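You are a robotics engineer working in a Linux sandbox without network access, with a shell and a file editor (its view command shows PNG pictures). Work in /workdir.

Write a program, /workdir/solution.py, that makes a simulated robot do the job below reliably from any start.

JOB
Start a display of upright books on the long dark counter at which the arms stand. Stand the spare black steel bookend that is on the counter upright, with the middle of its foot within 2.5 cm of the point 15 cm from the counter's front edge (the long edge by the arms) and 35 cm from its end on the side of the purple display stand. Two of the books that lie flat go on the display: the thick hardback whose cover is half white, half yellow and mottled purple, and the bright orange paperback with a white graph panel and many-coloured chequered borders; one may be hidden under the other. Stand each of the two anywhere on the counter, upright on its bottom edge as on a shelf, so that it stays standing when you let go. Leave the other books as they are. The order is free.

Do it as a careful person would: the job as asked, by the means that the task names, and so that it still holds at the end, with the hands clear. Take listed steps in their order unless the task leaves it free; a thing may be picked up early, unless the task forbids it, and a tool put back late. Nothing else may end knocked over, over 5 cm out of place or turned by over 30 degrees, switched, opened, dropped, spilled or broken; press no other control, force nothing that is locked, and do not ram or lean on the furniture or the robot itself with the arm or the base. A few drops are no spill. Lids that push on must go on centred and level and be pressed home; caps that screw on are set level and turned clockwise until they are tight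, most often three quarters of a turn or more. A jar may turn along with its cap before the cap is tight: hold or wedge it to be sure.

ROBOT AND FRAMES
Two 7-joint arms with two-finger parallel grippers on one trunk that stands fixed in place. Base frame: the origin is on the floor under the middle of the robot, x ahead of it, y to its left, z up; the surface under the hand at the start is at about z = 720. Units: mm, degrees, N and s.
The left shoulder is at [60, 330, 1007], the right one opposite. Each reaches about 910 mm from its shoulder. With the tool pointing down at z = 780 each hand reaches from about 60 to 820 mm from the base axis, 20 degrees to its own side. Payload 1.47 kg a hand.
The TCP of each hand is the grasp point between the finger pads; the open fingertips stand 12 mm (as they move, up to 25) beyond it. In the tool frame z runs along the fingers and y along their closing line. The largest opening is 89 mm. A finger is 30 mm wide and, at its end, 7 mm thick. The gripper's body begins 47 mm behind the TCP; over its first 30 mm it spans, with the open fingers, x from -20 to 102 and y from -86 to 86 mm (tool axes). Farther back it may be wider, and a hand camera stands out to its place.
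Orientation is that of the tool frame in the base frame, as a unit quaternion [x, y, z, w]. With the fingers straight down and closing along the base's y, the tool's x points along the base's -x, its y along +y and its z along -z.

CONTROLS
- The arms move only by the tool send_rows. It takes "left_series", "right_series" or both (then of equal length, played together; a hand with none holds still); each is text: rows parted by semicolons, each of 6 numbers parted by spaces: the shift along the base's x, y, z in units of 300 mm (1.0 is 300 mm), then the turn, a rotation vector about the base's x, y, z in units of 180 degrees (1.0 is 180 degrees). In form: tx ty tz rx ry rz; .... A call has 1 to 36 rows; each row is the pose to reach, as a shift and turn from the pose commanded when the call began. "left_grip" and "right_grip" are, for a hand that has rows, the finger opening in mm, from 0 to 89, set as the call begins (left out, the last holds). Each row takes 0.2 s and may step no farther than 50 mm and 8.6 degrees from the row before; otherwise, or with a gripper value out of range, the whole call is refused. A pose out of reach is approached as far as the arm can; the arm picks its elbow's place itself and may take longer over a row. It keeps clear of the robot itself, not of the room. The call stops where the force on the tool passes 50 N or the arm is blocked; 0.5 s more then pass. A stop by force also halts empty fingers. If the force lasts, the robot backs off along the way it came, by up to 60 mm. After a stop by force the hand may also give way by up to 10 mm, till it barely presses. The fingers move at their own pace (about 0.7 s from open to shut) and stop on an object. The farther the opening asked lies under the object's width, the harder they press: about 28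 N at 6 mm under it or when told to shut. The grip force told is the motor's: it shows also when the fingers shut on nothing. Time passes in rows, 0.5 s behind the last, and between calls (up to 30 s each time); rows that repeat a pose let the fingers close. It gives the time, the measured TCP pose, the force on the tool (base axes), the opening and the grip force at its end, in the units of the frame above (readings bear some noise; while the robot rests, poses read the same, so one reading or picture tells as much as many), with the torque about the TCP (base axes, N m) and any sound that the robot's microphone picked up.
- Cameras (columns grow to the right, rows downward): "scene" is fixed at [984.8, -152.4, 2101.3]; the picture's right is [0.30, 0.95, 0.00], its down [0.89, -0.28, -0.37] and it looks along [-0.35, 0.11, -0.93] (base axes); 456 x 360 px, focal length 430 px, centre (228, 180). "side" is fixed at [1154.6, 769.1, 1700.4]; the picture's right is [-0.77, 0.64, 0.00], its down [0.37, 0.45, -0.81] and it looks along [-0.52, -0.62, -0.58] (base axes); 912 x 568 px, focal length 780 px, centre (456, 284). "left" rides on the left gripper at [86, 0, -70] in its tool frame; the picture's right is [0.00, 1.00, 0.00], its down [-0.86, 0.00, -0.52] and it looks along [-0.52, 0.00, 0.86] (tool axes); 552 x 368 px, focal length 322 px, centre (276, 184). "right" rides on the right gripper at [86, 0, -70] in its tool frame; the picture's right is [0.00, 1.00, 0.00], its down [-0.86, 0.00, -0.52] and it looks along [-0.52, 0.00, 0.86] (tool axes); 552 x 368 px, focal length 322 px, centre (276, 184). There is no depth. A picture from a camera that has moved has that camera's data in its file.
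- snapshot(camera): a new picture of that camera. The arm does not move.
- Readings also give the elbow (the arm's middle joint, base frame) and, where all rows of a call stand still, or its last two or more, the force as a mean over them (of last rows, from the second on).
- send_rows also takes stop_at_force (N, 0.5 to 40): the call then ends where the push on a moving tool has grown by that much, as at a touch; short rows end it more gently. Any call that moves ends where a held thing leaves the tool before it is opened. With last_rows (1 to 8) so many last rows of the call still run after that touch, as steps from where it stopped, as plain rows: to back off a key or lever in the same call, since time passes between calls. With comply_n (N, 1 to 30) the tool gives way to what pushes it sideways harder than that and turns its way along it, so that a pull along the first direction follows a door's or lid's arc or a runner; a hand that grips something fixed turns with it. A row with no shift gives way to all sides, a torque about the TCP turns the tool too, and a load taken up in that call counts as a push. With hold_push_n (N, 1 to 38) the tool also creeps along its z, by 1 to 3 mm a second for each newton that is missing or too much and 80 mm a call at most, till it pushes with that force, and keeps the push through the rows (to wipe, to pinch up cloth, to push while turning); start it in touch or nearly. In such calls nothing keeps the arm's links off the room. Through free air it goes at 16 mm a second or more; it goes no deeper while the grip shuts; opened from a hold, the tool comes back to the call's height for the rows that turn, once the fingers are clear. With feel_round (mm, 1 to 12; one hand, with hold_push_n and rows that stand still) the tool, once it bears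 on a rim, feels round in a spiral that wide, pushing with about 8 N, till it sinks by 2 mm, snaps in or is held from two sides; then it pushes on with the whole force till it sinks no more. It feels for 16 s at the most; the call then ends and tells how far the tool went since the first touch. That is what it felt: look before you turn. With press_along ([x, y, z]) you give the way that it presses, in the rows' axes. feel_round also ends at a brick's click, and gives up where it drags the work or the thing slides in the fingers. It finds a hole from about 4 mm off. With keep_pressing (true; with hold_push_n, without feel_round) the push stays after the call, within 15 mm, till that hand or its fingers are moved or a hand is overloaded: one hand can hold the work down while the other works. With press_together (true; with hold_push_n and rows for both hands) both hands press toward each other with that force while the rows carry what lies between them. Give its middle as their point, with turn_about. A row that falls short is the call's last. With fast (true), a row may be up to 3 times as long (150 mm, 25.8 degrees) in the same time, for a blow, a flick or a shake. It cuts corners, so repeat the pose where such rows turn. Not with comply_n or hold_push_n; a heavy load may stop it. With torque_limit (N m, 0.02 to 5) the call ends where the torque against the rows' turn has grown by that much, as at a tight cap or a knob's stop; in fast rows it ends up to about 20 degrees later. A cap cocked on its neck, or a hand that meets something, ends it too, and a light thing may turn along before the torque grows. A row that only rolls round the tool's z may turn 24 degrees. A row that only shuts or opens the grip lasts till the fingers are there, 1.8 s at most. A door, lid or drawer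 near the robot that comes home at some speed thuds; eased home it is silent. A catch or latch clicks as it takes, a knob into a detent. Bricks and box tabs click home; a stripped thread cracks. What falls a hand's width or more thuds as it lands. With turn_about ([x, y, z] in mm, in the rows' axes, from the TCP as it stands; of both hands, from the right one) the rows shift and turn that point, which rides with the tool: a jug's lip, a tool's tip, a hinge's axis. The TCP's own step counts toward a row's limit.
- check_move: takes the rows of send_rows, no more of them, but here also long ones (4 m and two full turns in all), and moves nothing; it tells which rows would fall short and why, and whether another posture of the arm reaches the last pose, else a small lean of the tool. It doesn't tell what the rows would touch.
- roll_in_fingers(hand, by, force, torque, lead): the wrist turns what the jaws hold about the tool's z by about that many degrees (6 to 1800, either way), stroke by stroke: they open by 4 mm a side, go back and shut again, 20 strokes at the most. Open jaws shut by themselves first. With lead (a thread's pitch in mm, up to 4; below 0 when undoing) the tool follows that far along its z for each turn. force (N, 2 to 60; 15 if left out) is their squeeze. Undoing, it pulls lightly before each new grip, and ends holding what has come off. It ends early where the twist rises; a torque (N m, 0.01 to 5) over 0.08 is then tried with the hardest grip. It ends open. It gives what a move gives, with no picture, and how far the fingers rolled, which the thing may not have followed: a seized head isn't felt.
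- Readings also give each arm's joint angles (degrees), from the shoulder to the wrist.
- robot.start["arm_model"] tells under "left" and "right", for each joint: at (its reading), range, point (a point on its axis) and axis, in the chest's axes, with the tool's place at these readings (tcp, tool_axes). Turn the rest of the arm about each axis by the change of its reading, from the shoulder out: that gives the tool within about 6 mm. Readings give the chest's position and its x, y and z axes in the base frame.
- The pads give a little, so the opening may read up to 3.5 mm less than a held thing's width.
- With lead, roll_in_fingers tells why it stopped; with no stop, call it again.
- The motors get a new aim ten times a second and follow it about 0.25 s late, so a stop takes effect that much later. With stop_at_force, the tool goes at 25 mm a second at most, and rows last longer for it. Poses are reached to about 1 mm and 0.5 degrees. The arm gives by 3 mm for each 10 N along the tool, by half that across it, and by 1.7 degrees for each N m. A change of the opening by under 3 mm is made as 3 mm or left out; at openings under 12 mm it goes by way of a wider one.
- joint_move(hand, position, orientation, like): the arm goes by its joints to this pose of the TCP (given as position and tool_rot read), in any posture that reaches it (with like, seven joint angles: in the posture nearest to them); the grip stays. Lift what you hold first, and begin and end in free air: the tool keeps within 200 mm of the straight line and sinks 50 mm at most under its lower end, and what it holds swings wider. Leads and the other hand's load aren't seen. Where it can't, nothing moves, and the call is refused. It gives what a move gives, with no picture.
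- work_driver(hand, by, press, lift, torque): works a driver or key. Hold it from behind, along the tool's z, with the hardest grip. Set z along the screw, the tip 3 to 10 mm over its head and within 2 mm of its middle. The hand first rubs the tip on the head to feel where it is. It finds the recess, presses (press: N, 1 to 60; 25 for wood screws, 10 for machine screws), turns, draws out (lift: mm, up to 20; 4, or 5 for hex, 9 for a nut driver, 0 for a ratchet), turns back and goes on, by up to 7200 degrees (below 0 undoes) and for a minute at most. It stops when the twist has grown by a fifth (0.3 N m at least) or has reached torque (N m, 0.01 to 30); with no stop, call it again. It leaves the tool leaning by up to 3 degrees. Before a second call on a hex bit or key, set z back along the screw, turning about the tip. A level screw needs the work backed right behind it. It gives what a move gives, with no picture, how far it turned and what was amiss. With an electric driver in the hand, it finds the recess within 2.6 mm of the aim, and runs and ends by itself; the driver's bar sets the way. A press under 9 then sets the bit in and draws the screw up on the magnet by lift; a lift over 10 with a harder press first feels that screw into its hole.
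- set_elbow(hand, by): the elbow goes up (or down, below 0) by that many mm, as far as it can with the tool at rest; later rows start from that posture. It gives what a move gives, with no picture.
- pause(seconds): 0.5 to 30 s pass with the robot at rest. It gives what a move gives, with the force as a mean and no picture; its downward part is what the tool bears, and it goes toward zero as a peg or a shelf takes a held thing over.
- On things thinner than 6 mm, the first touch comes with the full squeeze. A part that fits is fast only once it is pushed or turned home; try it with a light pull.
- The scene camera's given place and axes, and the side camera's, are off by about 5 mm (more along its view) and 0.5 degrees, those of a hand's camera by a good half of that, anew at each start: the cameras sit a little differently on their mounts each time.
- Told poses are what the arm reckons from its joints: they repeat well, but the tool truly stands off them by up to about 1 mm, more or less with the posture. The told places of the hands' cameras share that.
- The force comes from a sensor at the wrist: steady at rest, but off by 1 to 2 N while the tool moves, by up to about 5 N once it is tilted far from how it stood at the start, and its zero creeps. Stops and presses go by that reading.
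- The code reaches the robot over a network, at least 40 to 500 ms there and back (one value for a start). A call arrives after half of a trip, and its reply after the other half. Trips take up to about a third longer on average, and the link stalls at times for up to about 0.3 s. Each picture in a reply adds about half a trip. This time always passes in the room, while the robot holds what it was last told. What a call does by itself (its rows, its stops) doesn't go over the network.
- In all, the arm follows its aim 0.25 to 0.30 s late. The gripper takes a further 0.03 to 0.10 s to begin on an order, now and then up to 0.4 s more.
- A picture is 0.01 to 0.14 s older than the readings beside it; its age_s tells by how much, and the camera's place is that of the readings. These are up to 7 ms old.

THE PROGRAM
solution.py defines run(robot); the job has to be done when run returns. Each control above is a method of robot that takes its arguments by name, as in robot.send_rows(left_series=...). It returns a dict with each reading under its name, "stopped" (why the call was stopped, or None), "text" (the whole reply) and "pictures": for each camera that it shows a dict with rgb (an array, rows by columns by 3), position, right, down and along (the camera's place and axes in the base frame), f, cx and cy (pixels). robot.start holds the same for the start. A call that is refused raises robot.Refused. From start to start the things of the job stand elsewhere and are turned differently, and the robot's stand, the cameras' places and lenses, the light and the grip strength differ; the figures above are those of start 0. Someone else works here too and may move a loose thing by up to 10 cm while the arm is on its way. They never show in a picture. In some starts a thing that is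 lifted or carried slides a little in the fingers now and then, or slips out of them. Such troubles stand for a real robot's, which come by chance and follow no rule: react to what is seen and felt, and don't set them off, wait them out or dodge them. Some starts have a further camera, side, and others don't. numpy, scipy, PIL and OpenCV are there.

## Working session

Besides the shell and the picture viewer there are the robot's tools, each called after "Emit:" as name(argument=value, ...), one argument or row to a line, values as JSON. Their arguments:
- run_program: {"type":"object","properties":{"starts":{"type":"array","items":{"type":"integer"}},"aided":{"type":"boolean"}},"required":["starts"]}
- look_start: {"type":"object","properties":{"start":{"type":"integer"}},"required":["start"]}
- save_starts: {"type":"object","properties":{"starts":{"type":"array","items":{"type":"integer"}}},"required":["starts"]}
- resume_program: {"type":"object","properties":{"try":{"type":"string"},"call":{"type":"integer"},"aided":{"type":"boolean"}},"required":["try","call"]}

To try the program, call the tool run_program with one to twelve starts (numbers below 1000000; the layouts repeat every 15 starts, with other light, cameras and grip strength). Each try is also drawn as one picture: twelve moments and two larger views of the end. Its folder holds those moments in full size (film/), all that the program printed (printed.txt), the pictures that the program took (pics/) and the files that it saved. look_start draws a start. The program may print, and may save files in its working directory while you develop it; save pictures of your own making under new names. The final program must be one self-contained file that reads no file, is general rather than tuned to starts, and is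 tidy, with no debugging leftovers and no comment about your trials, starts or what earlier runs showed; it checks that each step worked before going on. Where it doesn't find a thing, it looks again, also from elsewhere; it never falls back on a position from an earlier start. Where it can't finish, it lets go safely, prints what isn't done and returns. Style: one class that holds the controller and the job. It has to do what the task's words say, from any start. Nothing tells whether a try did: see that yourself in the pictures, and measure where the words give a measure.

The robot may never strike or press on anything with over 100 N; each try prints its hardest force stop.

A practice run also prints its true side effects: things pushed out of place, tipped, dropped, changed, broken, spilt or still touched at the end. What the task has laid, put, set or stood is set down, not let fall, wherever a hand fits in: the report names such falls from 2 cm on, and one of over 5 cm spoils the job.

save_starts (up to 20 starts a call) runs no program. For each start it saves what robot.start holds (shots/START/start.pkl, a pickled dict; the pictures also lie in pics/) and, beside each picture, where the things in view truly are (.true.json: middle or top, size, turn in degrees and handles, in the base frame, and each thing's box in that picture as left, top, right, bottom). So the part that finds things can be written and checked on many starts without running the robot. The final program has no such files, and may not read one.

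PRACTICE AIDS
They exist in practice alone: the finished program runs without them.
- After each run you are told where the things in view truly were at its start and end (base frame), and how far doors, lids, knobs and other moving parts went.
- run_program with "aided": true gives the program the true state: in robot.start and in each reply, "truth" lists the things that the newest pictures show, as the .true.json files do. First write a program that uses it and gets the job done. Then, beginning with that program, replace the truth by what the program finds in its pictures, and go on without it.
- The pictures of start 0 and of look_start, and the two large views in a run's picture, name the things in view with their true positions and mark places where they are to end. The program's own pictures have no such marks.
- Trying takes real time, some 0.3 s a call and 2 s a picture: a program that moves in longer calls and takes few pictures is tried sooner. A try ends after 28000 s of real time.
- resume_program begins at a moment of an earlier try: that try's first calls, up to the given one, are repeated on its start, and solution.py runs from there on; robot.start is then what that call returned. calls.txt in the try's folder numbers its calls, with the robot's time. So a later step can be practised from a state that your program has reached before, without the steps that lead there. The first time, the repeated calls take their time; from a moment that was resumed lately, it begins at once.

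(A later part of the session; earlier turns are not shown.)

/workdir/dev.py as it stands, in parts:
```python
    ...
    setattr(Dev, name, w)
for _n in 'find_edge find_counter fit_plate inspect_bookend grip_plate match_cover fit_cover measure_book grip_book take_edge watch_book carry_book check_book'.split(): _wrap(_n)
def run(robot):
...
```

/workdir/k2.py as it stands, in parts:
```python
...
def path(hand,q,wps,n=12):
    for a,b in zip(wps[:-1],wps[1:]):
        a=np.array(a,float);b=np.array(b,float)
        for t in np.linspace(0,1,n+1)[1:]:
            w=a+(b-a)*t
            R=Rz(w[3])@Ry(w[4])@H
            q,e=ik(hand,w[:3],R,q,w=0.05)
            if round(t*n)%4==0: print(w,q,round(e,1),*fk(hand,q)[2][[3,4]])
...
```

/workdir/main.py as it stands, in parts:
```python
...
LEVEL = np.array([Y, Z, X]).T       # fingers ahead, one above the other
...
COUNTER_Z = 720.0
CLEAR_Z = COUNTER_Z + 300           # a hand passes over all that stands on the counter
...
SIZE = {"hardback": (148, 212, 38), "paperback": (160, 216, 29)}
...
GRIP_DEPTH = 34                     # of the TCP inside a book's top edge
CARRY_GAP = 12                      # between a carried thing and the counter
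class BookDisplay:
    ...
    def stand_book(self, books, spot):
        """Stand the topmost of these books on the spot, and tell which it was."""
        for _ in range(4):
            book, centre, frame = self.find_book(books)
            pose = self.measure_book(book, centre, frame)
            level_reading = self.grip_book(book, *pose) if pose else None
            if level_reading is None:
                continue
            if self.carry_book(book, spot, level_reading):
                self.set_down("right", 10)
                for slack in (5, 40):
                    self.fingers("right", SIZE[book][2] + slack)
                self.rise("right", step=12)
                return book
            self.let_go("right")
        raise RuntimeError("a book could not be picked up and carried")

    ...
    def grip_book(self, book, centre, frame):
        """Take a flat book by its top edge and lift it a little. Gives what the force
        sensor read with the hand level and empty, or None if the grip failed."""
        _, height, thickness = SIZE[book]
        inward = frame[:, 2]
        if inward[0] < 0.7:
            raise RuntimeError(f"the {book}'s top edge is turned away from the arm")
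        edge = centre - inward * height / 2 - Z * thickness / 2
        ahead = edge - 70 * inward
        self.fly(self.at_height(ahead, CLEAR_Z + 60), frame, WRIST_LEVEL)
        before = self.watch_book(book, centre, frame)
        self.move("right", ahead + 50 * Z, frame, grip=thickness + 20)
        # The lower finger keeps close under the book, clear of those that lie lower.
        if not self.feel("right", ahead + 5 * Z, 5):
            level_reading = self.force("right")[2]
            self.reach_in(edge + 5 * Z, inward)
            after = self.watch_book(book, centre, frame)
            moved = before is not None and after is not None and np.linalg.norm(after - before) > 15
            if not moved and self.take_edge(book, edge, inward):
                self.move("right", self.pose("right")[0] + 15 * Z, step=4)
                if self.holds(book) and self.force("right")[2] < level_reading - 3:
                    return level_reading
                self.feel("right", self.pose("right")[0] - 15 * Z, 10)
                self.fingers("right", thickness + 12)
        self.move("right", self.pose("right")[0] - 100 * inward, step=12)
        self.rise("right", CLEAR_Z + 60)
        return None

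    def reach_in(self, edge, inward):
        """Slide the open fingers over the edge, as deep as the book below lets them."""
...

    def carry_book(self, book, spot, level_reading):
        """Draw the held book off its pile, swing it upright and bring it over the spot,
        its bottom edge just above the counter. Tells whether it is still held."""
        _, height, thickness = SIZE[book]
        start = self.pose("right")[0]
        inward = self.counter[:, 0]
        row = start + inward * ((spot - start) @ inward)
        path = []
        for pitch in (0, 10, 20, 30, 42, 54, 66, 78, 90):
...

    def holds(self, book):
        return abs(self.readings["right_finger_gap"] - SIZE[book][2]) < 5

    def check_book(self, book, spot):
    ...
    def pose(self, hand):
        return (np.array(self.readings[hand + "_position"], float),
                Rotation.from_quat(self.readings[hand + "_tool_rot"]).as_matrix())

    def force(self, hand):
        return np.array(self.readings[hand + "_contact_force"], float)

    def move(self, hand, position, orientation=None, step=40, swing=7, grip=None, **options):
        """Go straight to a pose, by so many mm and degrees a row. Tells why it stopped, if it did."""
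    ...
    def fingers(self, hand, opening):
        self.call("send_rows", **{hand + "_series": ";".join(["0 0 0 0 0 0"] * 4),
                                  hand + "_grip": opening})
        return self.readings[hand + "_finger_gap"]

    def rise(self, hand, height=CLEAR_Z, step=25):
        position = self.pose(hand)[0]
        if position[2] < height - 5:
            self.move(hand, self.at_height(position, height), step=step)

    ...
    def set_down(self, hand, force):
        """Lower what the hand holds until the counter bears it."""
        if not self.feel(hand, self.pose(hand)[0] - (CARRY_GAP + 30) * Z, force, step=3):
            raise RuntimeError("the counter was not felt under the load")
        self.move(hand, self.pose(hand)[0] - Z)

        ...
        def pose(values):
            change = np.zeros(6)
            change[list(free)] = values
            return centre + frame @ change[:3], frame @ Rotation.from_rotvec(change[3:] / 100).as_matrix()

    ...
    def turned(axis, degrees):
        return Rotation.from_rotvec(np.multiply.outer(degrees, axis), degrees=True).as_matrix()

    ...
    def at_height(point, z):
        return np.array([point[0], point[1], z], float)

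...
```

```bash
cd /workdir && cat > sl.py <<'E'
import re,sys,glob
import numpy as np
for d in sorted(sum([glob.glob('runs/%s_*'%a) for a in sys.argv[1:]],[])):
    try: lines=open(d+'/log.txt').read().split('\n')
    except: continue
    prev=None
    for l in lines:
        m=re.search(r'rel \[(-?\d+), (-?\d+), (-?\d+)\]',l)
        if m and ('carry_' in l or 'set_down' in l or 'grip_book/move' in l):
            g=float(re.search(r'gap ([\d.]+) (\d+)',l).group(2))
            rel=np.array(list(map(int,m.groups())))
            if prev is not None and g>10 and abs(rel-prev[0]).max()>4:
                cut=lambda l: re.sub(r' J [-0-9 ]* ([a-z])',r' \1',l)[:175]
                print(d); print('   ',cut(prev[1])); print('   ',cut(l))
            prev=(rel,l) if g>10 else None
        elif re.match(r'\d',l): prev=None
E
python sl.py 009 010
```

```text
runs/009_start9
    27 place_bookend/carry_bookend/move l 56.0 284 -12 897 F -0.2 -0.3 -2.8 T 0.03 -0.03 0 gap 2.1 24 sp [290, -18, 830] y-49 t0 rel [0, 8, 67] 
    28 place_bookend/carry_bookend/move l 58.9 342 180 897 F -1 -1.5 2.7 T 0.01 -0.03 -0.01 gap 2.1 24 sp [339, 167, 818] y-49 t0 rel [-11, 8, 79] 
runs/009_start9
    82 stand_book/carry_book/move r 169.6 393 -225 847 F 0.7 -1.1 -10.1 T 0.1 0.53 0.1 gap 38.0 28 wr [471, -240, 823] y77 t11 rel [2, -10, 82] 
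    83 stand_book/carry_book/move r 171.3 386 -224 848 F 0.5 -1 -9.9 T 0.16 0.62 0.09 gap 38.0 28 wr [463, -242, 808] y75 t21 rel [2, -10, 88] 
runs/010_start103
    71 stand_book/carry_book/move r 121.8 382 -177 841 F 0.7 -0.1 -9.8 T 0.07 0.48 0.05 gap 38.1 25 wr [439, -193, 796] y73 t31 rel [1, -9, 74] 
    72 stand_book/carry_book/move r 123.5 374 -175 868 F 2.5 0.8 -3.5 T -0.15 -0.36 0.15 gap 38.1 24 wr [440, -195, 796] y70 t41 rel [2, -8, 99] 
runs/010_start103
    75 stand_book/carry_book/move r 127.8 351 -176 923 F 2.9 -1.6 2.7 T -0.41 -0.68 -0.01 gap 39.6 25 wr [369, -180, 825] y70 t74 rel [3, -3, 100] 
    76 stand_book/carry_book/move r 129.3 341 -176 926 F 0.3 -1 0 T -0.1 -0.31 -0.02 gap 38.1 25 wr [333, -170, 826] y70 t90 rel [3, -9, 100] 
runs/010_start104
    28 carry_bookend/travel/move r 57.1 364 -8 897 F -0.7 0.3 -1.8 T -0.01 -0.01 0.02 gap 2.1 22 sp [428, -1, 823] y90 t6 rel [64, -7, 74] 
    29 set_down/feel/move r 59.3 364 -8 885 F 0.2 -0.2 0.3 T 0.02 0.03 0 gap 2.1 22 sp [433, 0, 817] y90 t0 rel [69, -7, 68] STOP ommanded pose now lies on the row's line, as far 
runs/010_start109
    78 stand_book/carry_book/move r 148.7 345 -49 909 F -0.1 0.4 -8.8 T -0.04 -0.03 0.01 gap 37.9 28 wr [338, -41, 835] y35 t91 rel [-1, -10, 74] 
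    79 stand_book/carry_book/move r 150.7 345 14 913 F 0.3 -1.5 -0.4 T -0.28 -0.6 -0.08 gap 37.9 28 wr [320, 14, 826] y17 t89 rel [-24, -9, 87] 
runs/010_start111
    27 place_bookend/carry_bookend/move l 53.2 403 -23 898 F 0 0 -3.3 T 0 0 -0.01 gap 2.0 24 sp [411, -27, 830] y-32 t0 rel [0, 9, 68] 
    28 place_bookend/carry_bookend/move l 57.3 441 278 898 F -0.3 -2.1 3.3 T -0.04 0 -0.02 gap 2.0 25 sp [438, 257, 818] y-32 t0 rel [-20, 8, 80] 
runs/010_start111
    158 stand_book/carry_book/move r 316.0 442 -67 914 F 0.8 -0.1 -6.8 T 0.03 0.1 0.01 gap 28.7 28 hi [437, -60, 843] y35 t91 rel [0, -8, 71] 
    159 stand_book/carry_book/move r 317.9 443 -39 915 F 0.9 -1.8 0.6 T -0.11 0.03 0 gap 28.7 28 hi [429, -36, 828] y18 t89 rel [-13, -8, 87] 
runs/010_start112
    121 stand_book/carry_book/move r 249.6 427 -117 864 F 0.5 -0.1 -6.7 T 0.18 0.39 0 gap 29.1 28 hi [470, -136, 812] y71 t42 rel [-4, -8, 70] 
    122 stand_book/carry_book/move r 251.3 419 -115 892 F -0.6 -0.6 1.1 T -0.07 -0.65 0.13 gap 30.1 28 hi [471, -141, 808] y70 t51 rel [-8, -4, 101] 
runs/010_start112
    122 stand_book/carry_book/move r 251.3 419 -115 892 F -0.6 -0.6 1.1 T -0.07 -0.65 0.13 gap 30.1 28 hi [471, -141, 808] y70 t51 rel [-8, -4, 101] 
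    123 stand_book/carry_book/move r 253.1 410 -116 908 F 0 -1.3 1.5 T -0.19 -0.53 -0.01 gap 32.6 28 hi [454, -138, 814] y71 t57 rel [-5, 6, 106] 
runs/010_start112
    123 stand_book/carry_book/move r 253.1 410 -116 908 F 0 -1.3 1.5 T -0.19 -0.53 -0.01 gap 32.6 28 hi [454, -138, 814] y71 t57 rel [-5, 6, 106] 
    124 stand_book/carry_book/move r 254.7 404 -115 922 F 2 -1.6 4.1 T -0.47 -0.97 0.11 gap 33.9 27 hi [435, -133, 821] y70 t65 rel [-6, 12, 106] 
runs/010_start112
    124 stand_book/carry_book/move r 254.7 404 -115 922 F 2 -1.6 4.1 T -0.47 -0.97 0.11 gap 33.9 27 hi [435, -133, 821] y70 t65 rel [-6, 12, 106] 
    125 stand_book/carry_book/move r 256.4 395 -115 926 F 2.1 0 4.2 T -0.25 -0.83 0.2 gap 38.1 28 hi [423, -131, 821] y71 t65 rel [-6, 32, 105] 
```

```bash
cd /workdir && cp main.py main_v1.py && python - <<'E'
s=open('main.py').read()
a=s.index('    def carry_book(self'); b=s.index('    def holds(self')
s=s[:a]+'''    def tip_up(self, book):
        """Draw the held book off its pile, rest its bottom edge on the counter and
        tip it upright about that edge. Tells whether it is still held."""
        _, height, thickness = SIZE[book]
        start = self.pose("right")[0]
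        inward = self.counter[:, 0]
        front = start + inward * ((self.goal - start) @ inward + 30)
        # The slight turn to the right takes the wrist past its straight posture.
        level, sloping, upright = [self.counter @ self.turned(Z, yaw) @ self.turned(Y, pitch) @ LEVEL
                                   for yaw, pitch in ((-12, 0), (-20, 21), (-20, 90))]
        bottom = sloping @ [0, -thickness / 2, height - GRIP_DEPTH]
        if not (self.bring(book, front, level) and self.bring(
                book, self.at_height(front, COUNTER_Z + CARRY_GAP - bottom[2]), sloping)):
            return False
        self.set_down("right", 4)
        position, axes = self.pose("right")
        underside = position - axes[:, 1] * thickness / 2
        bottom = underside + axes[:, 2] * (COUNTER_Z - underside[2]) / axes[2, 2] - position
        return self.bring(book, position + 2 * Z, upright, turn_about=bottom.tolist())

    def carry_book(self, book, spot):
        """Bring the upright book over the spot, just above the counter, and take it
        anew whenever it rests on the counter. Tells whether it is still held."""
        _, height, thickness = SIZE[book]
        start, held = self.pose("right")
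        grip_z = COUNTER_Z + height - GRIP_DEPTH
        for share in np.linspace(0.2, 1, 5):
            if share == 0.2 or self.force("right")[2] > -4:
                self.set_down("right", 6)
                self.fingers("right", thickness + 6)
                self.move("right", self.at_height(self.pose("right")[0], grip_z), step=8)
                self.fingers("right", 0)
                self.move("right", self.pose("right")[0] + CARRY_GAP * Z, step=5)
            position = self.at_height(start + share * (spot - start), grip_z + CARRY_GAP)
            if not self.bring(book, position, self.turned(Z, -70 * share) @ held):
                return False
        return True

    def bring(self, book, position, orientation, **options):
        """Move gently with a book in the right hand. Tells whether it is still held."""
        if self.move("right", position, orientation, step=18, swing=3.5, **options) and self.holds(book):
            raise RuntimeError(f"the {book} could not be carried on")
        return self.holds(book)

'''+s[b:]
s=s.replace('''            level_reading = self.grip_book(book, *pose) if pose else None
            if level_reading is None:
                continue
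            if self.carry_book(book, spot, level_reading):
''','''            if not (pose and self.grip_book(book, *pose)):
                continue
            if self.tip_up(book) and self.carry_book(book, spot):
''')
s=s.replace('''        """Take a flat book by its top edge and lift it a little. Gives what the force
        sensor read with the hand level and empty, or None if the grip failed."""''','''        """Take a flat book by its top edge and lift it a little. Tells whether that worked."""''')
s=s.replace('''            level_reading = self.force("right")[2]
''','''            empty = self.force("right")[2]
''').replace('''< level_reading - 3:
                    return level_reading''','''< empty - 3:
                    return True''').replace('''        self.rise("right", CLEAR_Z + 60)
        return None

    def reach_in''','''        self.rise("right", CLEAR_Z + 60)
        return False

    def reach_in''')
open('main.py','w').write(s)
d=open('dev.py').read().replace('watch_book carry_book','watch_book tip_up carry_book'); open('dev.py','w').write(d)
E
cat main.py dev.py > solution.py; grep -n "level_reading" main.py; grep -v snapshot runs/010_start112/calls.txt | sed -n 70,80p | cut -c1-200; for s in 101 102 103 104 105 106 107 108 109 110 111 112; do grep -m1 "> find_counter" runs/010_start$s/log.txt | sed "s/^/$s/"; done; grep carry_book runs/010_start103/log.txt | sed -e 's/.*carry_book.move//' -e 's/F.*J/J/' | cut -c1-80 | head -10; python - <<'E'
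import pickle
s=pickle.load(open('shots/0/start.pkl','rb')) if __import__('os').path.exists('shots/0/start.pkl') else None
if s: print([j['range'] for j in s['arm_model']['right']['joints']] if 'joints' in s['arm_model']['right'] else s['arm_model']['right'])
E
```

```text
87 174.0 s send_rows
88 175.7 s send_rows
89 181.1 s joint_move
91 185.2 s send_rows
93 188.6 s send_rows
94 190.2 s send_rows
95 194.2 s send_rows
96 195.9 s send_rows
97 197.3 s send_rows
98 199.4 s send_rows
100 201.2 s send_rows
101   > find_counter None [392.  222.7 720. ]
102   > find_counter None [442.2 276.1 720. ]
103   > find_counter None [342.  228.5 720. ]
104   > find_counter None [393. 176. 720.]
105   > find_counter None [393.5 228.1 720. ]
106   > find_counter None [393.8 174.3 720. ]
107   > find_counter None [391.5 170.  720. ]
108   > find_counter None [396.  177.5 720. ]
109   > find_counter None [345. 227. 720.]
110   > find_counter None [345.  225.5 720. ]
111   > find_counter None [441.3 269.4 720. ]
112   > find_counter None [394.5 272.  720. ]
27 place_bookend/carry_bookend/move l 43.0 285 280 897 J -3 -50 16 167 14 62 -31
28 place_bookend/carry_bookend/move l 44.7 342 221 897 J -4 -31 25 155 16 54 -24
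29 carry_bookend/travel/move l 46.8 342 221 897 J -10 -33 31 155 20 56 5 sp [341
31 carry_bookend/set_down/move l 49.6 342 220 885 J -10 -31 32 156 20 53 5 sp [3
 r 117.2 402 -175 843 J 41 22 21 161 -110 99 90 wr [476, -187, 834] y80 t0 rel [
 r 118.8 396 -176 841 J 38 11 23 163 -107 82 82 wr [467, -190, 819] y78 t10 rel 
 r 120.5 389 -176 841 J 35 -0 22 164 -102 66 73 wr [454, -192, 807] y75 t21 rel 
 r 121.8 382 -177 841 J 32 -8 18 164 -96 52 63 wr [439, -193, 796] y73 t31 rel [
 r 123.5 374 -175 868 J 32 -20 12 164 -77 39 39 wr [440, -195, 796] y70 t41 rel 
 r 124.9 365 -176 892 J 37 -29 3 164 -54 38 12 wr [418, -192, 809] y70 t51 rel [
{'at': [60.12, -24.92, -22.07, 120.42, -9.15, 83.03, -138.93], 'range': [[-175.0, 175.0], [-116.0, 118.0], [-175.0, 175.0], [-3.0, 181.0], [-175.0, 175.0], [-95.0, 178.0], [-175.0, 175.0]], 'point': [[60.0, -330.0, 0.0], [60.0, -330.0, 0.0], [-1.5, -437.0, 265.7], [37.6, -408.6, 286.2], [309.1, -188.5, 320.2], [309.1, -188.5, 320.2], [366.2, -138.6, 223.1]], 'axis': [[0.0, 0.0, 1.0], [-0.867, 0.4983, 0.0], [-0.2099, -0.3653, 0.9069], [-0.6338, 0.7572, 0.1583], [0.7483, 0.652, -0.1226], [-0.6569, 0.754, 0.0005], [-0.0013, -0.0004, -1.0]], 'slides': [False, False, False, False, False, False, False], 'tcp': [366.1, -138.6, 73.3], 'tool_axes': [[-1.0, 0.0001, 0.0013], [0.0001, 1.0, -0.0004], [-0.0013, -0.0004, -1.0]]}
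```

Emit:
run_program(
  starts=[112,103,109],
  aided=true,
)

```text
start 112: the program ran to its end; ended at 372 s after 186 calls; force stops 0; side effects: none; picture: runs/011_start112/film.png
truly, at the start (base frame, mm): spare bookend middle [401.0, 147.0, 817.0], turned -133.0 degrees; table top top [597.0, 0.0, 720.0], turned -90.0 degrees; writing handbook hardback middle [729.0, -125.0, 821.0], turned 90.0 degrees; highland journeys paperback middle [770.0, -120.0, 790.0], turned 90.0 degrees; back half of the writing handbook hardback middle [729.0, -125.0, 840.0], turned to -0.0 degrees (shut 0.0, open 178.0); slip pad middle [548.0, 400.0, 724.0], turned 2.0 degrees; back half of the highland journeys paperback middle [770.0, -120.0, 805.0], turned to -0.0 degrees (shut 0.0, open 178.0); sponge middle [530.0, -470.0, 736.0]; barcode scanner trigger middle [541.0, -575.0, 845.0], turned to -0.0 degrees (shut 0.0, open 12.0); barcode scanner middle [575.0, -575.0, 816.0], turned -90.0 degrees; ink pad middle [534.0, 540.0, 727.0], turned -90.0 degrees; back half of the business basics paperback middle [817.0, -115.0, 776.0], turned to -0.0 degrees (shut 0.0, open 178.0); back half of the hundred years paperback middle [799.0, -113.0, 753.0], turned to -0.0 degrees (shut 0.0, open 178.0); business basics paperback middle [818.0, -116.0, 765.0], turned -80.0 degrees; hundred years paperback middle [799.0, -113.0, 740.0], turned -120.0 degrees; ink pad lid middle [608.0, 540.0, 723.0], turned to 178.0 degrees (shut 0.0, open 178.0)
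truly, at the end (base frame, mm): spare bookend middle [398.0, 272.0, 817.0], turned -90.0 degrees; table top top [597.0, 0.0, 720.0], turned -90.0 degrees; writing handbook hardback middle [390.0, 131.0, 826.0], turned 0.0 degrees; highland journeys paperback middle [401.0, -3.0, 828.0], turned 1.0 degrees; barcode scanner trigger middle [541.0, -575.0, 845.0], turned to -0.0 degrees (shut 0.0, open 12.0); barcode scanner middle [575.0, -575.0, 816.0], turned -90.0 degrees
truly, parts that move: back half of the writing handbook hardback turns from 0 (shut) to 178 (open) degrees: -0 at the start, -0 to -0 on the way, -0 at the end; back half of the highland journeys paperback turns from 0 (shut) to 178 (open) degrees: -0 at the start, -0 to -0 on the way, -0 at the end; barcode scanner trigger turns from 0 (shut) to 12 (open) degrees: -0 at the start, -0 to -0 on the way, -0 at the end; back half of the business basics paperback turns from 0 (shut) to 178 (open) degrees: -0 at the start, -0 to -0 on the way, -0 at the end; back half of the hundred years paperback turns from 0 (shut) to 178 (open) degrees: -0 at the start, -0 to -0 on the way, -0 at the end; ink pad lid turns from 0 (shut) to 178 (open) degrees: 178 at the start, 178 to 178 on the way, 178 at the end; back half of the world letters paperback turns from 0 (shut) to 178 (open) degrees: -0 at the start, -0 to -0 on the way, -0 at the end; front half of the home almanac paperback turns from 0 (shut) to 178 (open) degrees: -0 at the start, -0 to -0 on the way, -0 at the end
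The display stands.

start 103: the program ran to its end; ended at 282 s after 163 calls; force stops 0; side effects: none; picture: runs/011_start103/film.png
truly, at the start (base frame, mm): spare bookend middle [288.0, 288.0, 817.0], turned 58.0 degrees; table top top [547.0, -50.0, 720.0], turned -90.0 degrees; writing handbook hardback middle [679.0, -175.0, 821.0], turned 90.0 degrees; highland journeys paperback middle [720.0, -170.0, 790.0], turned 90.0 degrees; back half of the writing handbook hardback middle [679.0, -175.0, 840.0], turned to -0.0 degrees (shut 0.0, open 178.0); back half of the highland journeys paperback middle [720.0, -170.0, 805.0], turned to -0.0 degrees (shut 0.0, open 178.0); slip pad middle [498.0, 350.0, 724.0], turned 2.0 degrees; back half of the business basics paperback middle [767.0, -165.0, 776.0], turned to -0.0 degrees (shut 0.0, open 178.0); back half of the hundred years paperback middle [749.0, -163.0, 753.0], turned to -0.0 degrees (shut 0.0, open 178.0); business basics paperback middle [768.0, -166.0, 765.0], turned -80.0 degrees; hundred years paperback middle [749.0, -163.0, 740.0], turned -120.0 degrees; ink pad middle [484.0, 490.0, 727.0], turned -90.0 degrees
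truly, at the end (base frame, mm): spare bookend middle [340.0, 228.0, 817.0], turned 90.0 degrees; table top top [547.0, -50.0, 720.0], turned -90.0 degrees; writing handbook hardback middle [343.0, 84.0, 826.0], turned 0.0 degrees; highland journeys paperback middle [352.0, -45.0, 828.0], turned 0.0 degrees; barcode scanner trigger middle [491.0, -625.0, 845.0], turned to -0.0 degrees (shut 0.0, open 12.0); barcode scanner middle [525.0, -625.0, 816.0], turned -90.0 degrees; sponge middle [480.0, -520.0, 736.0]
truly, parts that move: back half of the writing handbook hardback turns from 0 (shut) to 178 (open) degrees: -0 at the start, -0 to -0 on the way, -0 at the end; back half of the highland journeys paperback turns from 0 (shut) to 178 (open) degrees: -0 at the start, -0 to -0 on the way, -0 at the end; back half of the business basics paperback turns from 0 (shut) to 178 (open) degrees: -0 at the start, -0 to -0 on the way, -0 at the end; back half of the hundred years paperback turns from 0 (shut) to 178 (open) degrees: -0 at the start, -0 to -0 on the way, -0 at the end; ink pad lid turns from 0 (shut) to 178 (open) degrees: 178 at the start, 178 to 178 on the way, 178 at the end; barcode scanner trigger turns from 0 (shut) to 12 (open) degrees: -0 at the start, -0 to -0 on the way, -0 at the end; front half of the school diaries paperback turns from 0 (shut) to 178 (open) degrees: -0 at the start, -0 to -0 on the way, -0 at the end; back half of the world letters paperback turns from 0 (shut) to 178 (open) degrees: -0 at the start, -0 to -0 on the way, -0 at the end
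The display stands.

start 109: the program ran to its end; ended at 297 s after 157 calls; force stops 0; side effects: none; picture: runs/011_start109/film.png
truly, at the start (base frame, mm): spare bookend middle [333.0, -27.0, 817.0], turned -118.0 degrees; table top top [547.0, -50.0, 720.0], turned -90.0 degrees; writing handbook hardback middle [679.0, -175.0, 821.0], turned 90.0 degrees; highland journeys paperback middle [720.0, -170.0, 790.0], turned 90.0 degrees; back half of the writing handbook hardback middle [679.0, -175.0, 840.0], turned to -0.0 degrees (shut 0.0, open 178.0); slip pad middle [498.0, 350.0, 724.0], turned 2.0 degrees; back half of the world letters paperback middle [768.0, 71.0, 761.0], turned to -0.0 degrees (shut 0.0, open 178.0); world letters paperback middle [768.0, 71.0, 754.0], turned -48.0 degrees; back half of the highland journeys paperback middle [720.0, -170.0, 805.0], turned to -0.0 degrees (shut 0.0, open 178.0); front half of the old prose paperback middle [792.0, 92.0, 746.0], turned to -0.0 degrees (shut 0.0, open 178.0); front half of the home almanac paperback middle [782.0, 108.0, 730.0], turned to -0.0 degrees (shut 0.0, open 178.0); old prose paperback middle [792.0, 92.0, 738.0], turned -43.0 degrees; home almanac paperback middle [782.0, 108.0, 723.0], turned -54.0 degrees; sponge middle [480.0, -520.0, 736.0]
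truly, at the end (base frame, mm): spare bookend middle [351.0, 227.0, 817.0], turned -90.0 degrees; table top top [547.0, -50.0, 720.0], turned -90.0 degrees; writing handbook hardback middle [344.0, 87.0, 826.0], turned 0.0 degrees; highland journeys paperback middle [342.0, -45.0, 828.0], turned 0.0 degrees; barcode scanner trigger middle [491.0, -625.0, 845.0], turned to -0.0 degrees (shut 0.0, open 12.0); barcode scanner middle [525.0, -625.0, 816.0], turned -90.0 degrees; sponge middle [480.0, -520.0, 736.0]
truly, parts that move: back half of the writing handbook hardback turns from 0 (shut) to 178 (open) degrees: -0 at the start, -0 to -0 on the way, -0 at the end; back half of the world letters paperback turns from 0 (shut) to 178 (open) degrees: -0 at the start, -0 to -0 on the way, -0 at the end; back half of the highland journeys paperback turns from 0 (shut) to 178 (open) degrees: -0 at the start, -0 to -0 on the way, -0 at the end; front half of the old prose paperback turns from 0 (shut) to 178 (open) degrees: -0 at the start, -0 to -0 on the way, -0 at the end; front half of the home almanac paperback turns from 0 (shut) to 178 (open) degrees: -0 at the start, -0 to -0 on the way, -0 at the end; ink pad lid turns from 0 (shut) to 178 (open) degrees: 178 at the start, 178 to 178 on the way, 178 at the end; barcode scanner trigger turns from 0 (shut) to 12 (open) degrees: -0 at the start, -0 to -0 on the way, -0 at the end; back half of the business basics paperback turns from 0 (shut) to 178 (open) degrees: -0 at the start, -0 to -0 on the way, -0 at the end
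The display stands.
```

```bash
cd /workdir && python sl.py 011; for s in 112 103; do echo $s; grep -E "tip_up|carry_book[/ ]|stand_book/(set|fing)" runs/011_start$s/log.txt | sed -e 's/STOP.*/STOP/' -e 's/stand_book.//' -e 's/\/move//' | cut -c1-175 | head -$((s==112?48:16)); done
```

```text
runs/011_start103
    133 carry_book/bring/move r 236.2 464 -161 914 F -0.2 -0.2 -6.7 T 0.03 -0.02 0 gap 28.9 24 hi [461, -155, 840] y42 t90 rel [1, -7, 74] 
    134 carry_book/bring/move r 237.7 426 -126 917 F 0.9 -1.9 0.5 T -0.25 -0.16 -0.05 gap 28.9 25 hi [431, -117, 828] y28 t89 rel [8, -6, 89] 
runs/011_start103
    140 stand_book/carry_book/move r 245.3 425 -125 914 F -0.1 0 -6.7 T -0.02 0.03 0 gap 28.9 25 hi [429, -115, 840] y28 t90 rel [8, -7, 74] 
    141 carry_book/bring/move r 247.1 383 -88 917 F 1.3 -1 1 T -0.13 -0.06 0.04 gap 28.9 25 hi [395, -79, 828] y14 t89 rel [13, -6, 89] 
runs/011_start109
    77 stand_book/carry_book/fingers r 146.3 548 -239 898 F -0.9 0.9 0 T -0.11 -0.06 -0.01 gap 37.9 27 wr [537, -235, 827] y70 t91 rel [-1, -10, 72] 
    78 stand_book/carry_book/move r 148.2 548 -238 912 F -1.5 1.3 3.3 T -0.1 0.09 -0.04 gap 37.9 28 wr [537, -235, 827] y70 t92 rel [-2, -10, 85] 
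runs/011_start112
    101 stand_book/carry_book/move r 202.7 594 -184 910 F -0.1 0 -8.9 T 0.04 -0.05 0 gap 38.1 28 wr [583, -183, 836] y71 t91 rel [-3, -10, 74] 
    102 carry_book/bring/move r 204.7 556 -123 915 F 2.1 -2.7 1.5 T -0.33 -0.21 0.05 gap 38.1 28 wr [545, -123, 826] y57 t89 rel [-6, -10, 88] 
runs/011_start112
    108 stand_book/carry_book/move r 213.6 554 -122 909 F 0.4 -0.7 -4.9 T 0.11 0.1 0.01 gap 38.1 16 wr [542, -122, 837] y57 t90 rel [-6, -10, 72] 
    109 carry_book/bring/move r 215.4 516 -61 914 F 2.1 -1.4 -1 T -0.1 -0.2 -0.02 gap 38.1 28 wr [506, -58, 826] y43 t89 rel [-5, -10, 88] 
runs/011_start112
    170 carry_book/bring/move r 338.3 434 -42 914 F -0.5 -0.2 -6.5 T 0.02 -0.07 0 gap 28.8 28 hi [428, -37, 841] y15 t89 rel [-4, -7, 73] 
    171 carry_book/bring/move r 339.9 395 -8 916 F -0.2 -2.2 0.3 T -0.3 -0.02 -0.03 gap 28.8 28 hi [401, -2, 828] y1 t89 rel [7, -7, 88] 
112
91 tip_up/bring r 182.1 424 -122 848 F -1 -0.7 -9.6 T 0.2 0.6 0.1 gap 41.3 27 J 36 26 27 151 -109 99 81 wr [493, -140, 833] y78 t5 rel [-3, -14, 71] 
92 tip_up/bring r 185.1 425 -121 813 F -0.3 -0.4 -8.3 T 0.32 0.56 0.08 gap 41.3 27 J 28 19 30 147 -99 76 72 wr [482, -145, 775] y70 t25 rel [-3, -14, 71] 
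94 tip_up/set_down r 188.5 425 -121 798 F -1 -0.8 -4.4 T 0.34 0.01 0.04 gap 38.1 24 J 29 23 29 146 -100 78 74 wr [484, -146, 765] y70 t20 rel [-3, -9, 71] 
95 tip_up/bring r 193.6 594 -183 899 F 0.2 0.3 -8.9 T 0.03 -0.06 0 gap 38.1 24 J 0 20 17 103 -7 58 -50 wr [583, -183, 826] y71 t90 rel [-4, -11, 73] 
   > tip_up hardback True 
97 carry_book/set_down r 196.2 594 -183 899 F 0.1 0.4 -5.7 T -0.02 -0.01 0.01 gap 38.1 24 J 0 21 17 102 -7 58 -50 wr [582, -183, 826] y71 t91 rel [-4, -11, 73] 
98 carry_book/fingers r 198.2 594 -184 898 F -0.1 -0.2 0.2 T 0.04 -0.02 0 gap 43.5 0 J 0 21 17 102 -7 58 -51 wr [581, -182, 826] y71 t90 rel [-3, -13, 72] 
99 carry_book r 199.2 594 -184 898 F -0.2 -0.2 0.3 T 0.03 -0.03 0 gap 43.5 0 J 0 21 17 102 -7 58 -51 wr [581, -183, 826] y71 t90 rel [-4, -12, 72] 
100 carry_book/fingers r 201.1 594 -184 898 F -0.9 0.3 0.2 T 0.01 0.03 0 gap 38.1 28 J 0 21 17 102 -6 58 -51 wr [582, -183, 826] y71 t91 rel [-3, -11, 72] 
101 carry_book r 202.7 594 -184 910 F -0.1 0 -8.9 T 0.04 -0.05 0 gap 38.1 28 J 0 20 17 102 -6 60 -51 wr [583, -183, 836] y71 t91 rel [-3, -10, 74] 
102 carry_book/bring r 204.7 556 -123 915 F 2.1 -2.7 1.5 T -0.33 -0.21 0.05 gap 38.1 28 J 7 16 18 106 -7 58 -29 wr [545, -123, 826] y57 t89 rel [-6, -10, 88] 
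104 carry_book/set_down r 207.2 555 -123 914 F 0.4 -0.1 -7 T 0.15 -0.06 0 gap 38.1 28 J 7 16 18 106 -6 58 -29 wr [543, -123, 826] y56 t89 rel [-6, -10, 88] 
105 carry_book/fingers r 209.0 554 -122 913 F 0.1 -0.1 0.2 T 0.01 -0.01 0 gap 43.5 0 J 7 16 18 107 -6 58 -29 wr [544, -124, 826] y57 t90 rel [-7, -8, 87] 
106 carry_book r 210.3 554 -122 898 F 0.1 -0.1 0.3 T 0.01 0.01 0 gap 43.5 0 J 7 17 18 108 -6 56 -29 wr [544, -124, 826] y57 t90 rel [-7, -8, 72] 
107 carry_book/fingers r 212.1 555 -123 898 F 1.5 -0.5 0.1 T 0.02 -0.13 0.01 gap 38.1 28 J 7 17 18 108 -6 56 -29 wr [543, -123, 826] y57 t89 rel [-6, -10, 72] 
108 carry_book r 213.6 554 -122 909 F 0.4 -0.7 -4.9 T 0.11 0.1 0.01 gap 38.1 16 J 7 16 18 107 -6 58 -29 wr [542, -122, 837] y57 t90 rel [-6, -10, 72] 
109 carry_book/bring r 215.4 516 -61 914 F 2.1 -1.4 -1 T -0.1 -0.2 -0.02 gap 38.1 28 J 14 15 19 108 -6 58 -7 wr [506, -58, 826] y43 t89 rel [-5, -10, 88] 
111 carry_book/set_down r 217.9 516 -61 914 F 0.2 0.1 -6.9 T 0.12 -0.07 -0.01 gap 38.1 28 J 14 15 19 108 -6 58 -8 wr [506, -57, 826] y43 t90 rel [-4, -10, 88] 
112 carry_book/fingers r 219.8 516 -61 913 F 0.1 0 0.3 T 0.01 0.01 0 gap 43.5 0 J 14 15 19 108 -6 58 -8 wr [506, -57, 826] y43 t90 rel [-4, -10, 87] 
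113 carry_book r 221.1 515 -61 898 F -0.1 -0.2 0.4 T 0.02 -0.02 0.01 gap 43.5 0 J 14 16 19 109 -7 56 -7 wr [506, -57, 826] y43 t90 rel [-4, -10, 72] 
114 carry_book/fingers r 223.0 515 -61 899 F 1.3 -0.6 2.5 T -0.07 -0.07 0 gap 38.1 28 J 14 16 19 109 -7 56 -7 wr [506, -57, 826] y43 t90 rel [-4, -10, 73] 
115 carry_book r 224.6 515 -62 909 F 0.2 -0.3 -8.6 T 0.04 0.01 0 gap 38.1 28 J 14 15 19 109 -6 58 -8 wr [505, -57, 837] y43 t90 rel [-4, -10, 72] 
116 carry_book/bring r 226.5 474 1 910 F -0.2 0.3 -9.1 T 0.01 -0.02 0 gap 38.1 28 J 20 16 20 108 -6 58 15 wr [466, 7, 834] y29 t90 rel [-4, -10, 76] 
117 carry_book/bring r 228.5 436 61 910 F 0.3 -0.3 -8.8 T 0.04 -0.01 0 gap 38.1 28 J 28 18 20 105 -7 59 37 wr [429, 68, 834] y15 t89 rel [-4, -9, 76] 
118 carry_book/bring r 230.3 394 122 910 F 0 -0.3 -8.8 T 0.07 -0.06 0 gap 38.1 28 J 36 22 20 100 -8 60 59 wr [389, 131, 834] y1 t90 rel [-4, -8, 77] 
   > carry_book hardback True 
120 set_down r 233.4 394 122 902 F 0.3 0.1 -7.2 T 0.06 -0.17 -0.01 gap 38.1 28 J 36 22 20 100 -8 59 59 wr [389, 131, 826] y1 t90 rel [-5, -8, 76] 
121 fingers r 235.3 394 122 901 F 0.1 -0.2 0.2 T 0.04 0.02 0 gap 42.9 0 J 36 22 20 100 -8 59 59 wr [390, 131, 826] y0 t90 rel [-4, -9, 75] 
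122 fingers r 237.4 394 122 901 F 0 -0.2 0.1 T 0.03 0 0 gap 77.4 0 J 36 22 20 100 -8 59 59 wr [390, 131, 826] y0 t90 rel [-4, -9, 75] 
156 tip_up/bring r 310.9 425 -116 815 F -0.6 -0.8 -6.5 T 0.17 0.5 0.11 gap 28.8 28 J 33 36 30 147 -111 106 83 hi [492, -133, 807] y77 t1 rel [-3, -8, 69] 
157 tip_up/bring r 313.3 425 -115 811 F 0.1 -0.6 -6.4 T 0.24 0.44 0.07 gap 29.1 28 J 21 22 38 146 -100 79 71 hi [483, -140, 780] y69 t21 rel [-4, -7, 70] 
159 tip_up/set_down r 316.8 426 -115 794 F -0.6 -0.8 -3.7 T 0.29 -0.03 0.1 gap 28.8 28 J 22 26 36 145 -102 82 74 hi [484, -140, 764] y69 t20 rel [-3, -7, 70] 
160 tip_up/bring r 322.0 594 -175 902 F 0.1 0.1 -6.8 T 0 0.02 0 gap 28.8 28 J -7 22 27 102 -11 59 -46 hi [585, -177, 830] y71 t90 rel [-4, -8, 72] 
   > tip_up paperback True 
162 carry_book/set_down r 324.5 594 -176 900 F 0.1 -0.6 -3.8 T 0.05 -0.13 -0.04 gap 28.8 28 J -7 22 27 102 -11 59 -47 hi [584, -177, 828] y71 t90 rel [-4, -9, 72] 
163 carry_book/fingers r 327.1 594 -177 898 F 0 0.1 0.5 T -0.02 -0.01 0 gap 34.9 0 J -7 22 27 102 -11 59 -47 hi [584, -177, 828] y71 t90 rel [-4, -9, 70] 
164 carry_book r 328.1 594 -177 901 F -0.2 -0.1 0 T 0.01 -0.03 0 gap 34.9 0 J -8 22 27 102 -11 59 -47 hi [584, -177, 828] y71 t90 rel [-3, -8, 74] 
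165 carry_book/fingers r 330.0 594 -177 901 F -0.4 0 0 T 0 -0.08 -0.03 gap 28.8 28 J -8 22 27 102 -11 59 -47 hi [584, -177, 828] y71 t90 rel [-3, -8, 74] 
166 carry_book r 331.4 594 -177 914 F -0.1 0.1 -6.6 T 0 -0.03 0 gap 28.8 28 J -8 21 27 101 -10 61 -48 hi [584, -177, 841] y71 t90 rel [-4, -8, 73] 
167 carry_book/bring r 333.2 554 -142 914 F 0.4 0 -6.8 T 0.02 0.01 0 gap 28.8 28 J -4 16 27 108 -8 58 -29 hi [546, -142, 840] y56 t89 rel [-4, -8, 74] 
168 carry_book/bring r 334.8 514 -108 913 F 0.2 -0.4 -7 T 0.05 0 0 gap 28.8 28 J 0 12 27 113 -6 57 -12 hi [505, -106, 840] y43 t90 rel [-5, -8, 73] 
169 carry_book/bring r 336.7 474 -74 915 F 0.5 0.1 -7 T 0 0.04 0 gap 28.8 28 J 4 7 29 119 -4 55 7 hi [467, -70, 841] y29 t89 rel [-4, -7, 74] 
170 carry_book/bring r 338.3 434 -42 914 F -0.5 -0.2 -6.5 T 0.02 -0.07 0 gap 28.8 28 J 8 4 30 121 -3 55 25 hi [428, -37, 841] y15 t89 rel [-4, -7, 73] 
171 carry_book/bring r 339.9 395 -8 916 F -0.2 -2.2 0.3 T -0.3 -0.02 -0.03 gap 28.8 28 J 12 3 32 123 -2 55 45 hi [401, -2, 828] y1 t89 rel [7, -7, 88] 
   > carry_book paperback True 
173 set_down r 342.4 395 -8 916 F -0.1 -0.3 -3.9 T 0.02 0.08 0 gap 28.8 28 J 12 3 32 123 -2 55 45 hi [401, -1, 828] y1 t89 rel [7, -7, 88] 
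174 fingers r 345.1 394 -8 916 F -0.3 0.1 0.2 T -0.02 -0.04 0 gap 33.6 0 J 12 3 32 123 -2 55 45 hi [401, -3, 828] y1 t90 rel [7, -5, 88] 
175 fingers r 347.3 394 -8 916 F -0.3 0.1 0.2 T -0.02 -0.03 0 gap 68.8 0 J 12 3 32 123 -2 55 45 hi [401, -3, 828] y1 t90 rel [7, -5, 88] 
103
68 tip_up/bring r 118.3 372 -176 844 F 1 0.5 -9.8 T 0 0.52 0.03 gap 38.1 25 J 44 24 25 161 -101 101 91 wr [451, -190, 835] y79 t0 rel [2, -10, 80] 
69 tip_up/bring r 120.3 372 -176 814 F 1.8 0.4 -9 T 0.1 0.65 -0.02 gap 38.1 25 J 34 9 26 160 -95 72 77 wr [439, -199, 777] y71 t22 rel [2, -9, 79] 
71 tip_up/set_down r 123.1 372 -176 802 F 0.3 1 -6.5 T -0.19 0.31 -0.01 gap 38.1 25 J 35 14 26 159 -96 75 80 wr [440, -200, 766] y71 t20 rel [2, -9, 80] 
72 tip_up/bring r 128.0 550 -243 914 F -1.1 0 -3 T 0.03 -0.1 0.03 gap 38.1 25 J 27 8 -18 117 3 55 -62 wr [542, -239, 826] y70 t90 rel [0, -9, 88] 
   > tip_up hardback True 
74 carry_book/set_down r 129.9 551 -244 914 F -0.1 0 -6.7 T 0.01 -0.18 -0.02 gap 38.1 24 J 26 9 -17 116 4 55 -62 wr [543, -240, 826] y70 t90 rel [0, -9, 88] 
75 carry_book/fingers r 131.5 551 -242 913 F -0.2 0 0.1 T 0 -0.02 -0.01 gap 43.7 0 J 26 9 -17 115 4 56 -63 wr [542, -239, 826] y70 t90 rel [0, -8, 87] 
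76 carry_book r 132.6 551 -242 898 F -0.3 0 0.3 T 0 -0.03 0 gap 43.7 0 J 26 11 -17 116 5 54 -63 wr [542, -239, 826] y70 t90 rel [0, -8, 72] 
77 carry_book/fingers r 134.3 551 -242 898 F -0.3 0.1 0.3 T 0.02 -0.03 -0.01 gap 38.1 25 J 26 10 -17 116 5 54 -63 wr [542, -239, 826] y70 t90 rel [0, -8, 72] 
78 carry_book r 135.5 550 -243 910 F 0.1 -0.3 -8 T 0.06 -0.03 0 gap 38.1 25 J 26 10 -17 115 4 56 -63 wr [542, -240, 838] y70 t90 rel [0, -8, 72] 
79 carry_book/bring r 137.2 508 -179 910 F -0.2 -0.1 -8.8 T 0.01 0.01 0 gap 38.1 25 J 32 4 -14 122 1 53 -38 wr [502, -174, 837] y56 t89 rel [0, -8, 73] 
80 carry_book/bring r 138.9 467 -114 910 F -0.1 0 -8.7 T 0 0 -0.01 gap 38.1 25 J 37 1 -9 125 -0 52 -13 wr [463, -108, 838] y42 t89 rel [0, -8, 72] 
81 carry_book/bring r 140.5 425 -51 910 F 0.1 -0.2 -8.7 T 0 0.02 -0.01 gap 38.1 25 J 42 2 -4 125 -1 53 10 wr [422, -43, 838] y28 t89 rel [0, -9, 72] 
82 carry_book/bring r 142.2 383 15 910 F -0.4 -0.4 -8.6 T 0.05 -0.03 0.01 gap 38.1 25 J 46 4 1 122 -1 53 34 wr [382, 24, 837] y14 t89 rel [0, -9, 73] 
83 carry_book/bring r 143.9 343 78 910 F 0.1 -0.3 -8.7 T 0.07 0.02 0 gap 38.1 25 J 51 9 4 116 -2 56 57 wr [344, 86, 838] y0 t89 rel [0, -9, 72] 
   > carry_book hardback True 
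```

```bash
cd /workdir && python - <<'E'
s=open('main.py').read()
s=s.replace('''        return abs(self.readings["right_finger_gap"] - SIZE[book][2]) < 5
''','''        return -5 < self.readings["right_finger_gap"] - SIZE[book][2] < slack
''').replace('def holds(self, book):','def holds(self, book, slack=5):')
s=s.replace('''        if self.move("right", position, orientation, step=18, swing=3.5, **options) and self.holds(book):
            raise RuntimeError(f"the {book} could not be carried on")
        return self.holds(book)
''','''        if self.move("right", position, orientation, step=25, swing=4, **options):
            raise RuntimeError(f"the {book} could not be carried on")
        return self.holds(book, slack=25)   # a book that sags wedges the fingers apart
''')
open('main.py','w').write(s)
E
cat main.py dev.py > solution.py
cat > sl.py <<'E'
import re,sys,glob
import numpy as np
for d in sorted(sum([glob.glob('runs/%s_*'%a) for a in sys.argv[1:]],[])):
    try: lines=open(d+'/log.txt').read().split('\n')
    except: continue
    prev=None; out=[]
    for l in lines:
        m=re.search(r'(\w\w) \[[^\]]*\] y-?\d+ t(\d+) rel \[(-?\d+), (-?\d+), (-?\d+)\]',l)
        if m and re.search('carry_|set_down|grip_book/move|tip_up',l):
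            gap,g=map(float,re.search(r'gap ([\d.]+) (\d+)',l).groups())
            rel=np.array(list(map(int,m.groups()[2:])))
            if prev is not None and g>10 and abs(rel-prev[0]).max()>3:
                w=l.split()[1].split('/')
                out.append('%s:%s %s t%s>%s %s gap%d'%(l.split()[0],m.group(1),w[0][:7]+'/'+w[1][:5],prev[1],m.group(2),(rel-prev[0]).tolist(),gap))
            prev=(rel,m.group(2)) if g>10 else None
        elif re.match(r'\d',l): prev=None
    if out: print(d[5:],' | '.join(out))
E
cat rs.py
```

```text
import sys,glob,re,os
for d in sorted(glob.glob('runs/%s_*'%sys.argv[1]),key=lambda d:int(d.split('start')[1])):
    L=open(d+'/log.txt').read().splitlines()
    def sc(name,prev=None):
        out=[]
        for i,l in enumerate(L):
            if l.startswith('   > '+name) and (prev is None or any(L[i+k].startswith('   > '+prev) for k in (1,) if i+k<len(L))): out.append(l.split('[')[1].split(',')[0])
        return ' '.join(out)
    rel=[]; cur=None
    for l in L:
        m=re.search(r'rel \[(.*?)\]',l)
        if m and ('carry_book/' in l): cur=(cur or [])+[m.group(1).replace(' ','')]
        elif cur: rel.append(cur[0]+'>'+cur[-1]); cur=None
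    print(d[5:],'edge',sc('find_edge'),'plate',sc('fit_plate','inspect_bookend'),'grips',''.join(l.split()[2][0]+l.split()[3][0] for l in L if l.startswith('   > grip_plate')),'meas',sc('fit_cover','measure_book'),'watch',sc('fit_cover','watch_book'),'chk',sc('fit_cover','check_book'),*rel,'|',[l.strip()[:40] for l in L if re.search(r'> (take_edge|carry_book|measure_book|grip_book|inspect_bookend).*(None|False)',l)],[l.split()[0] for l in L if 'thud' in l or 'its limit' in l or 'blocked' in l or 'left the' in l])
```

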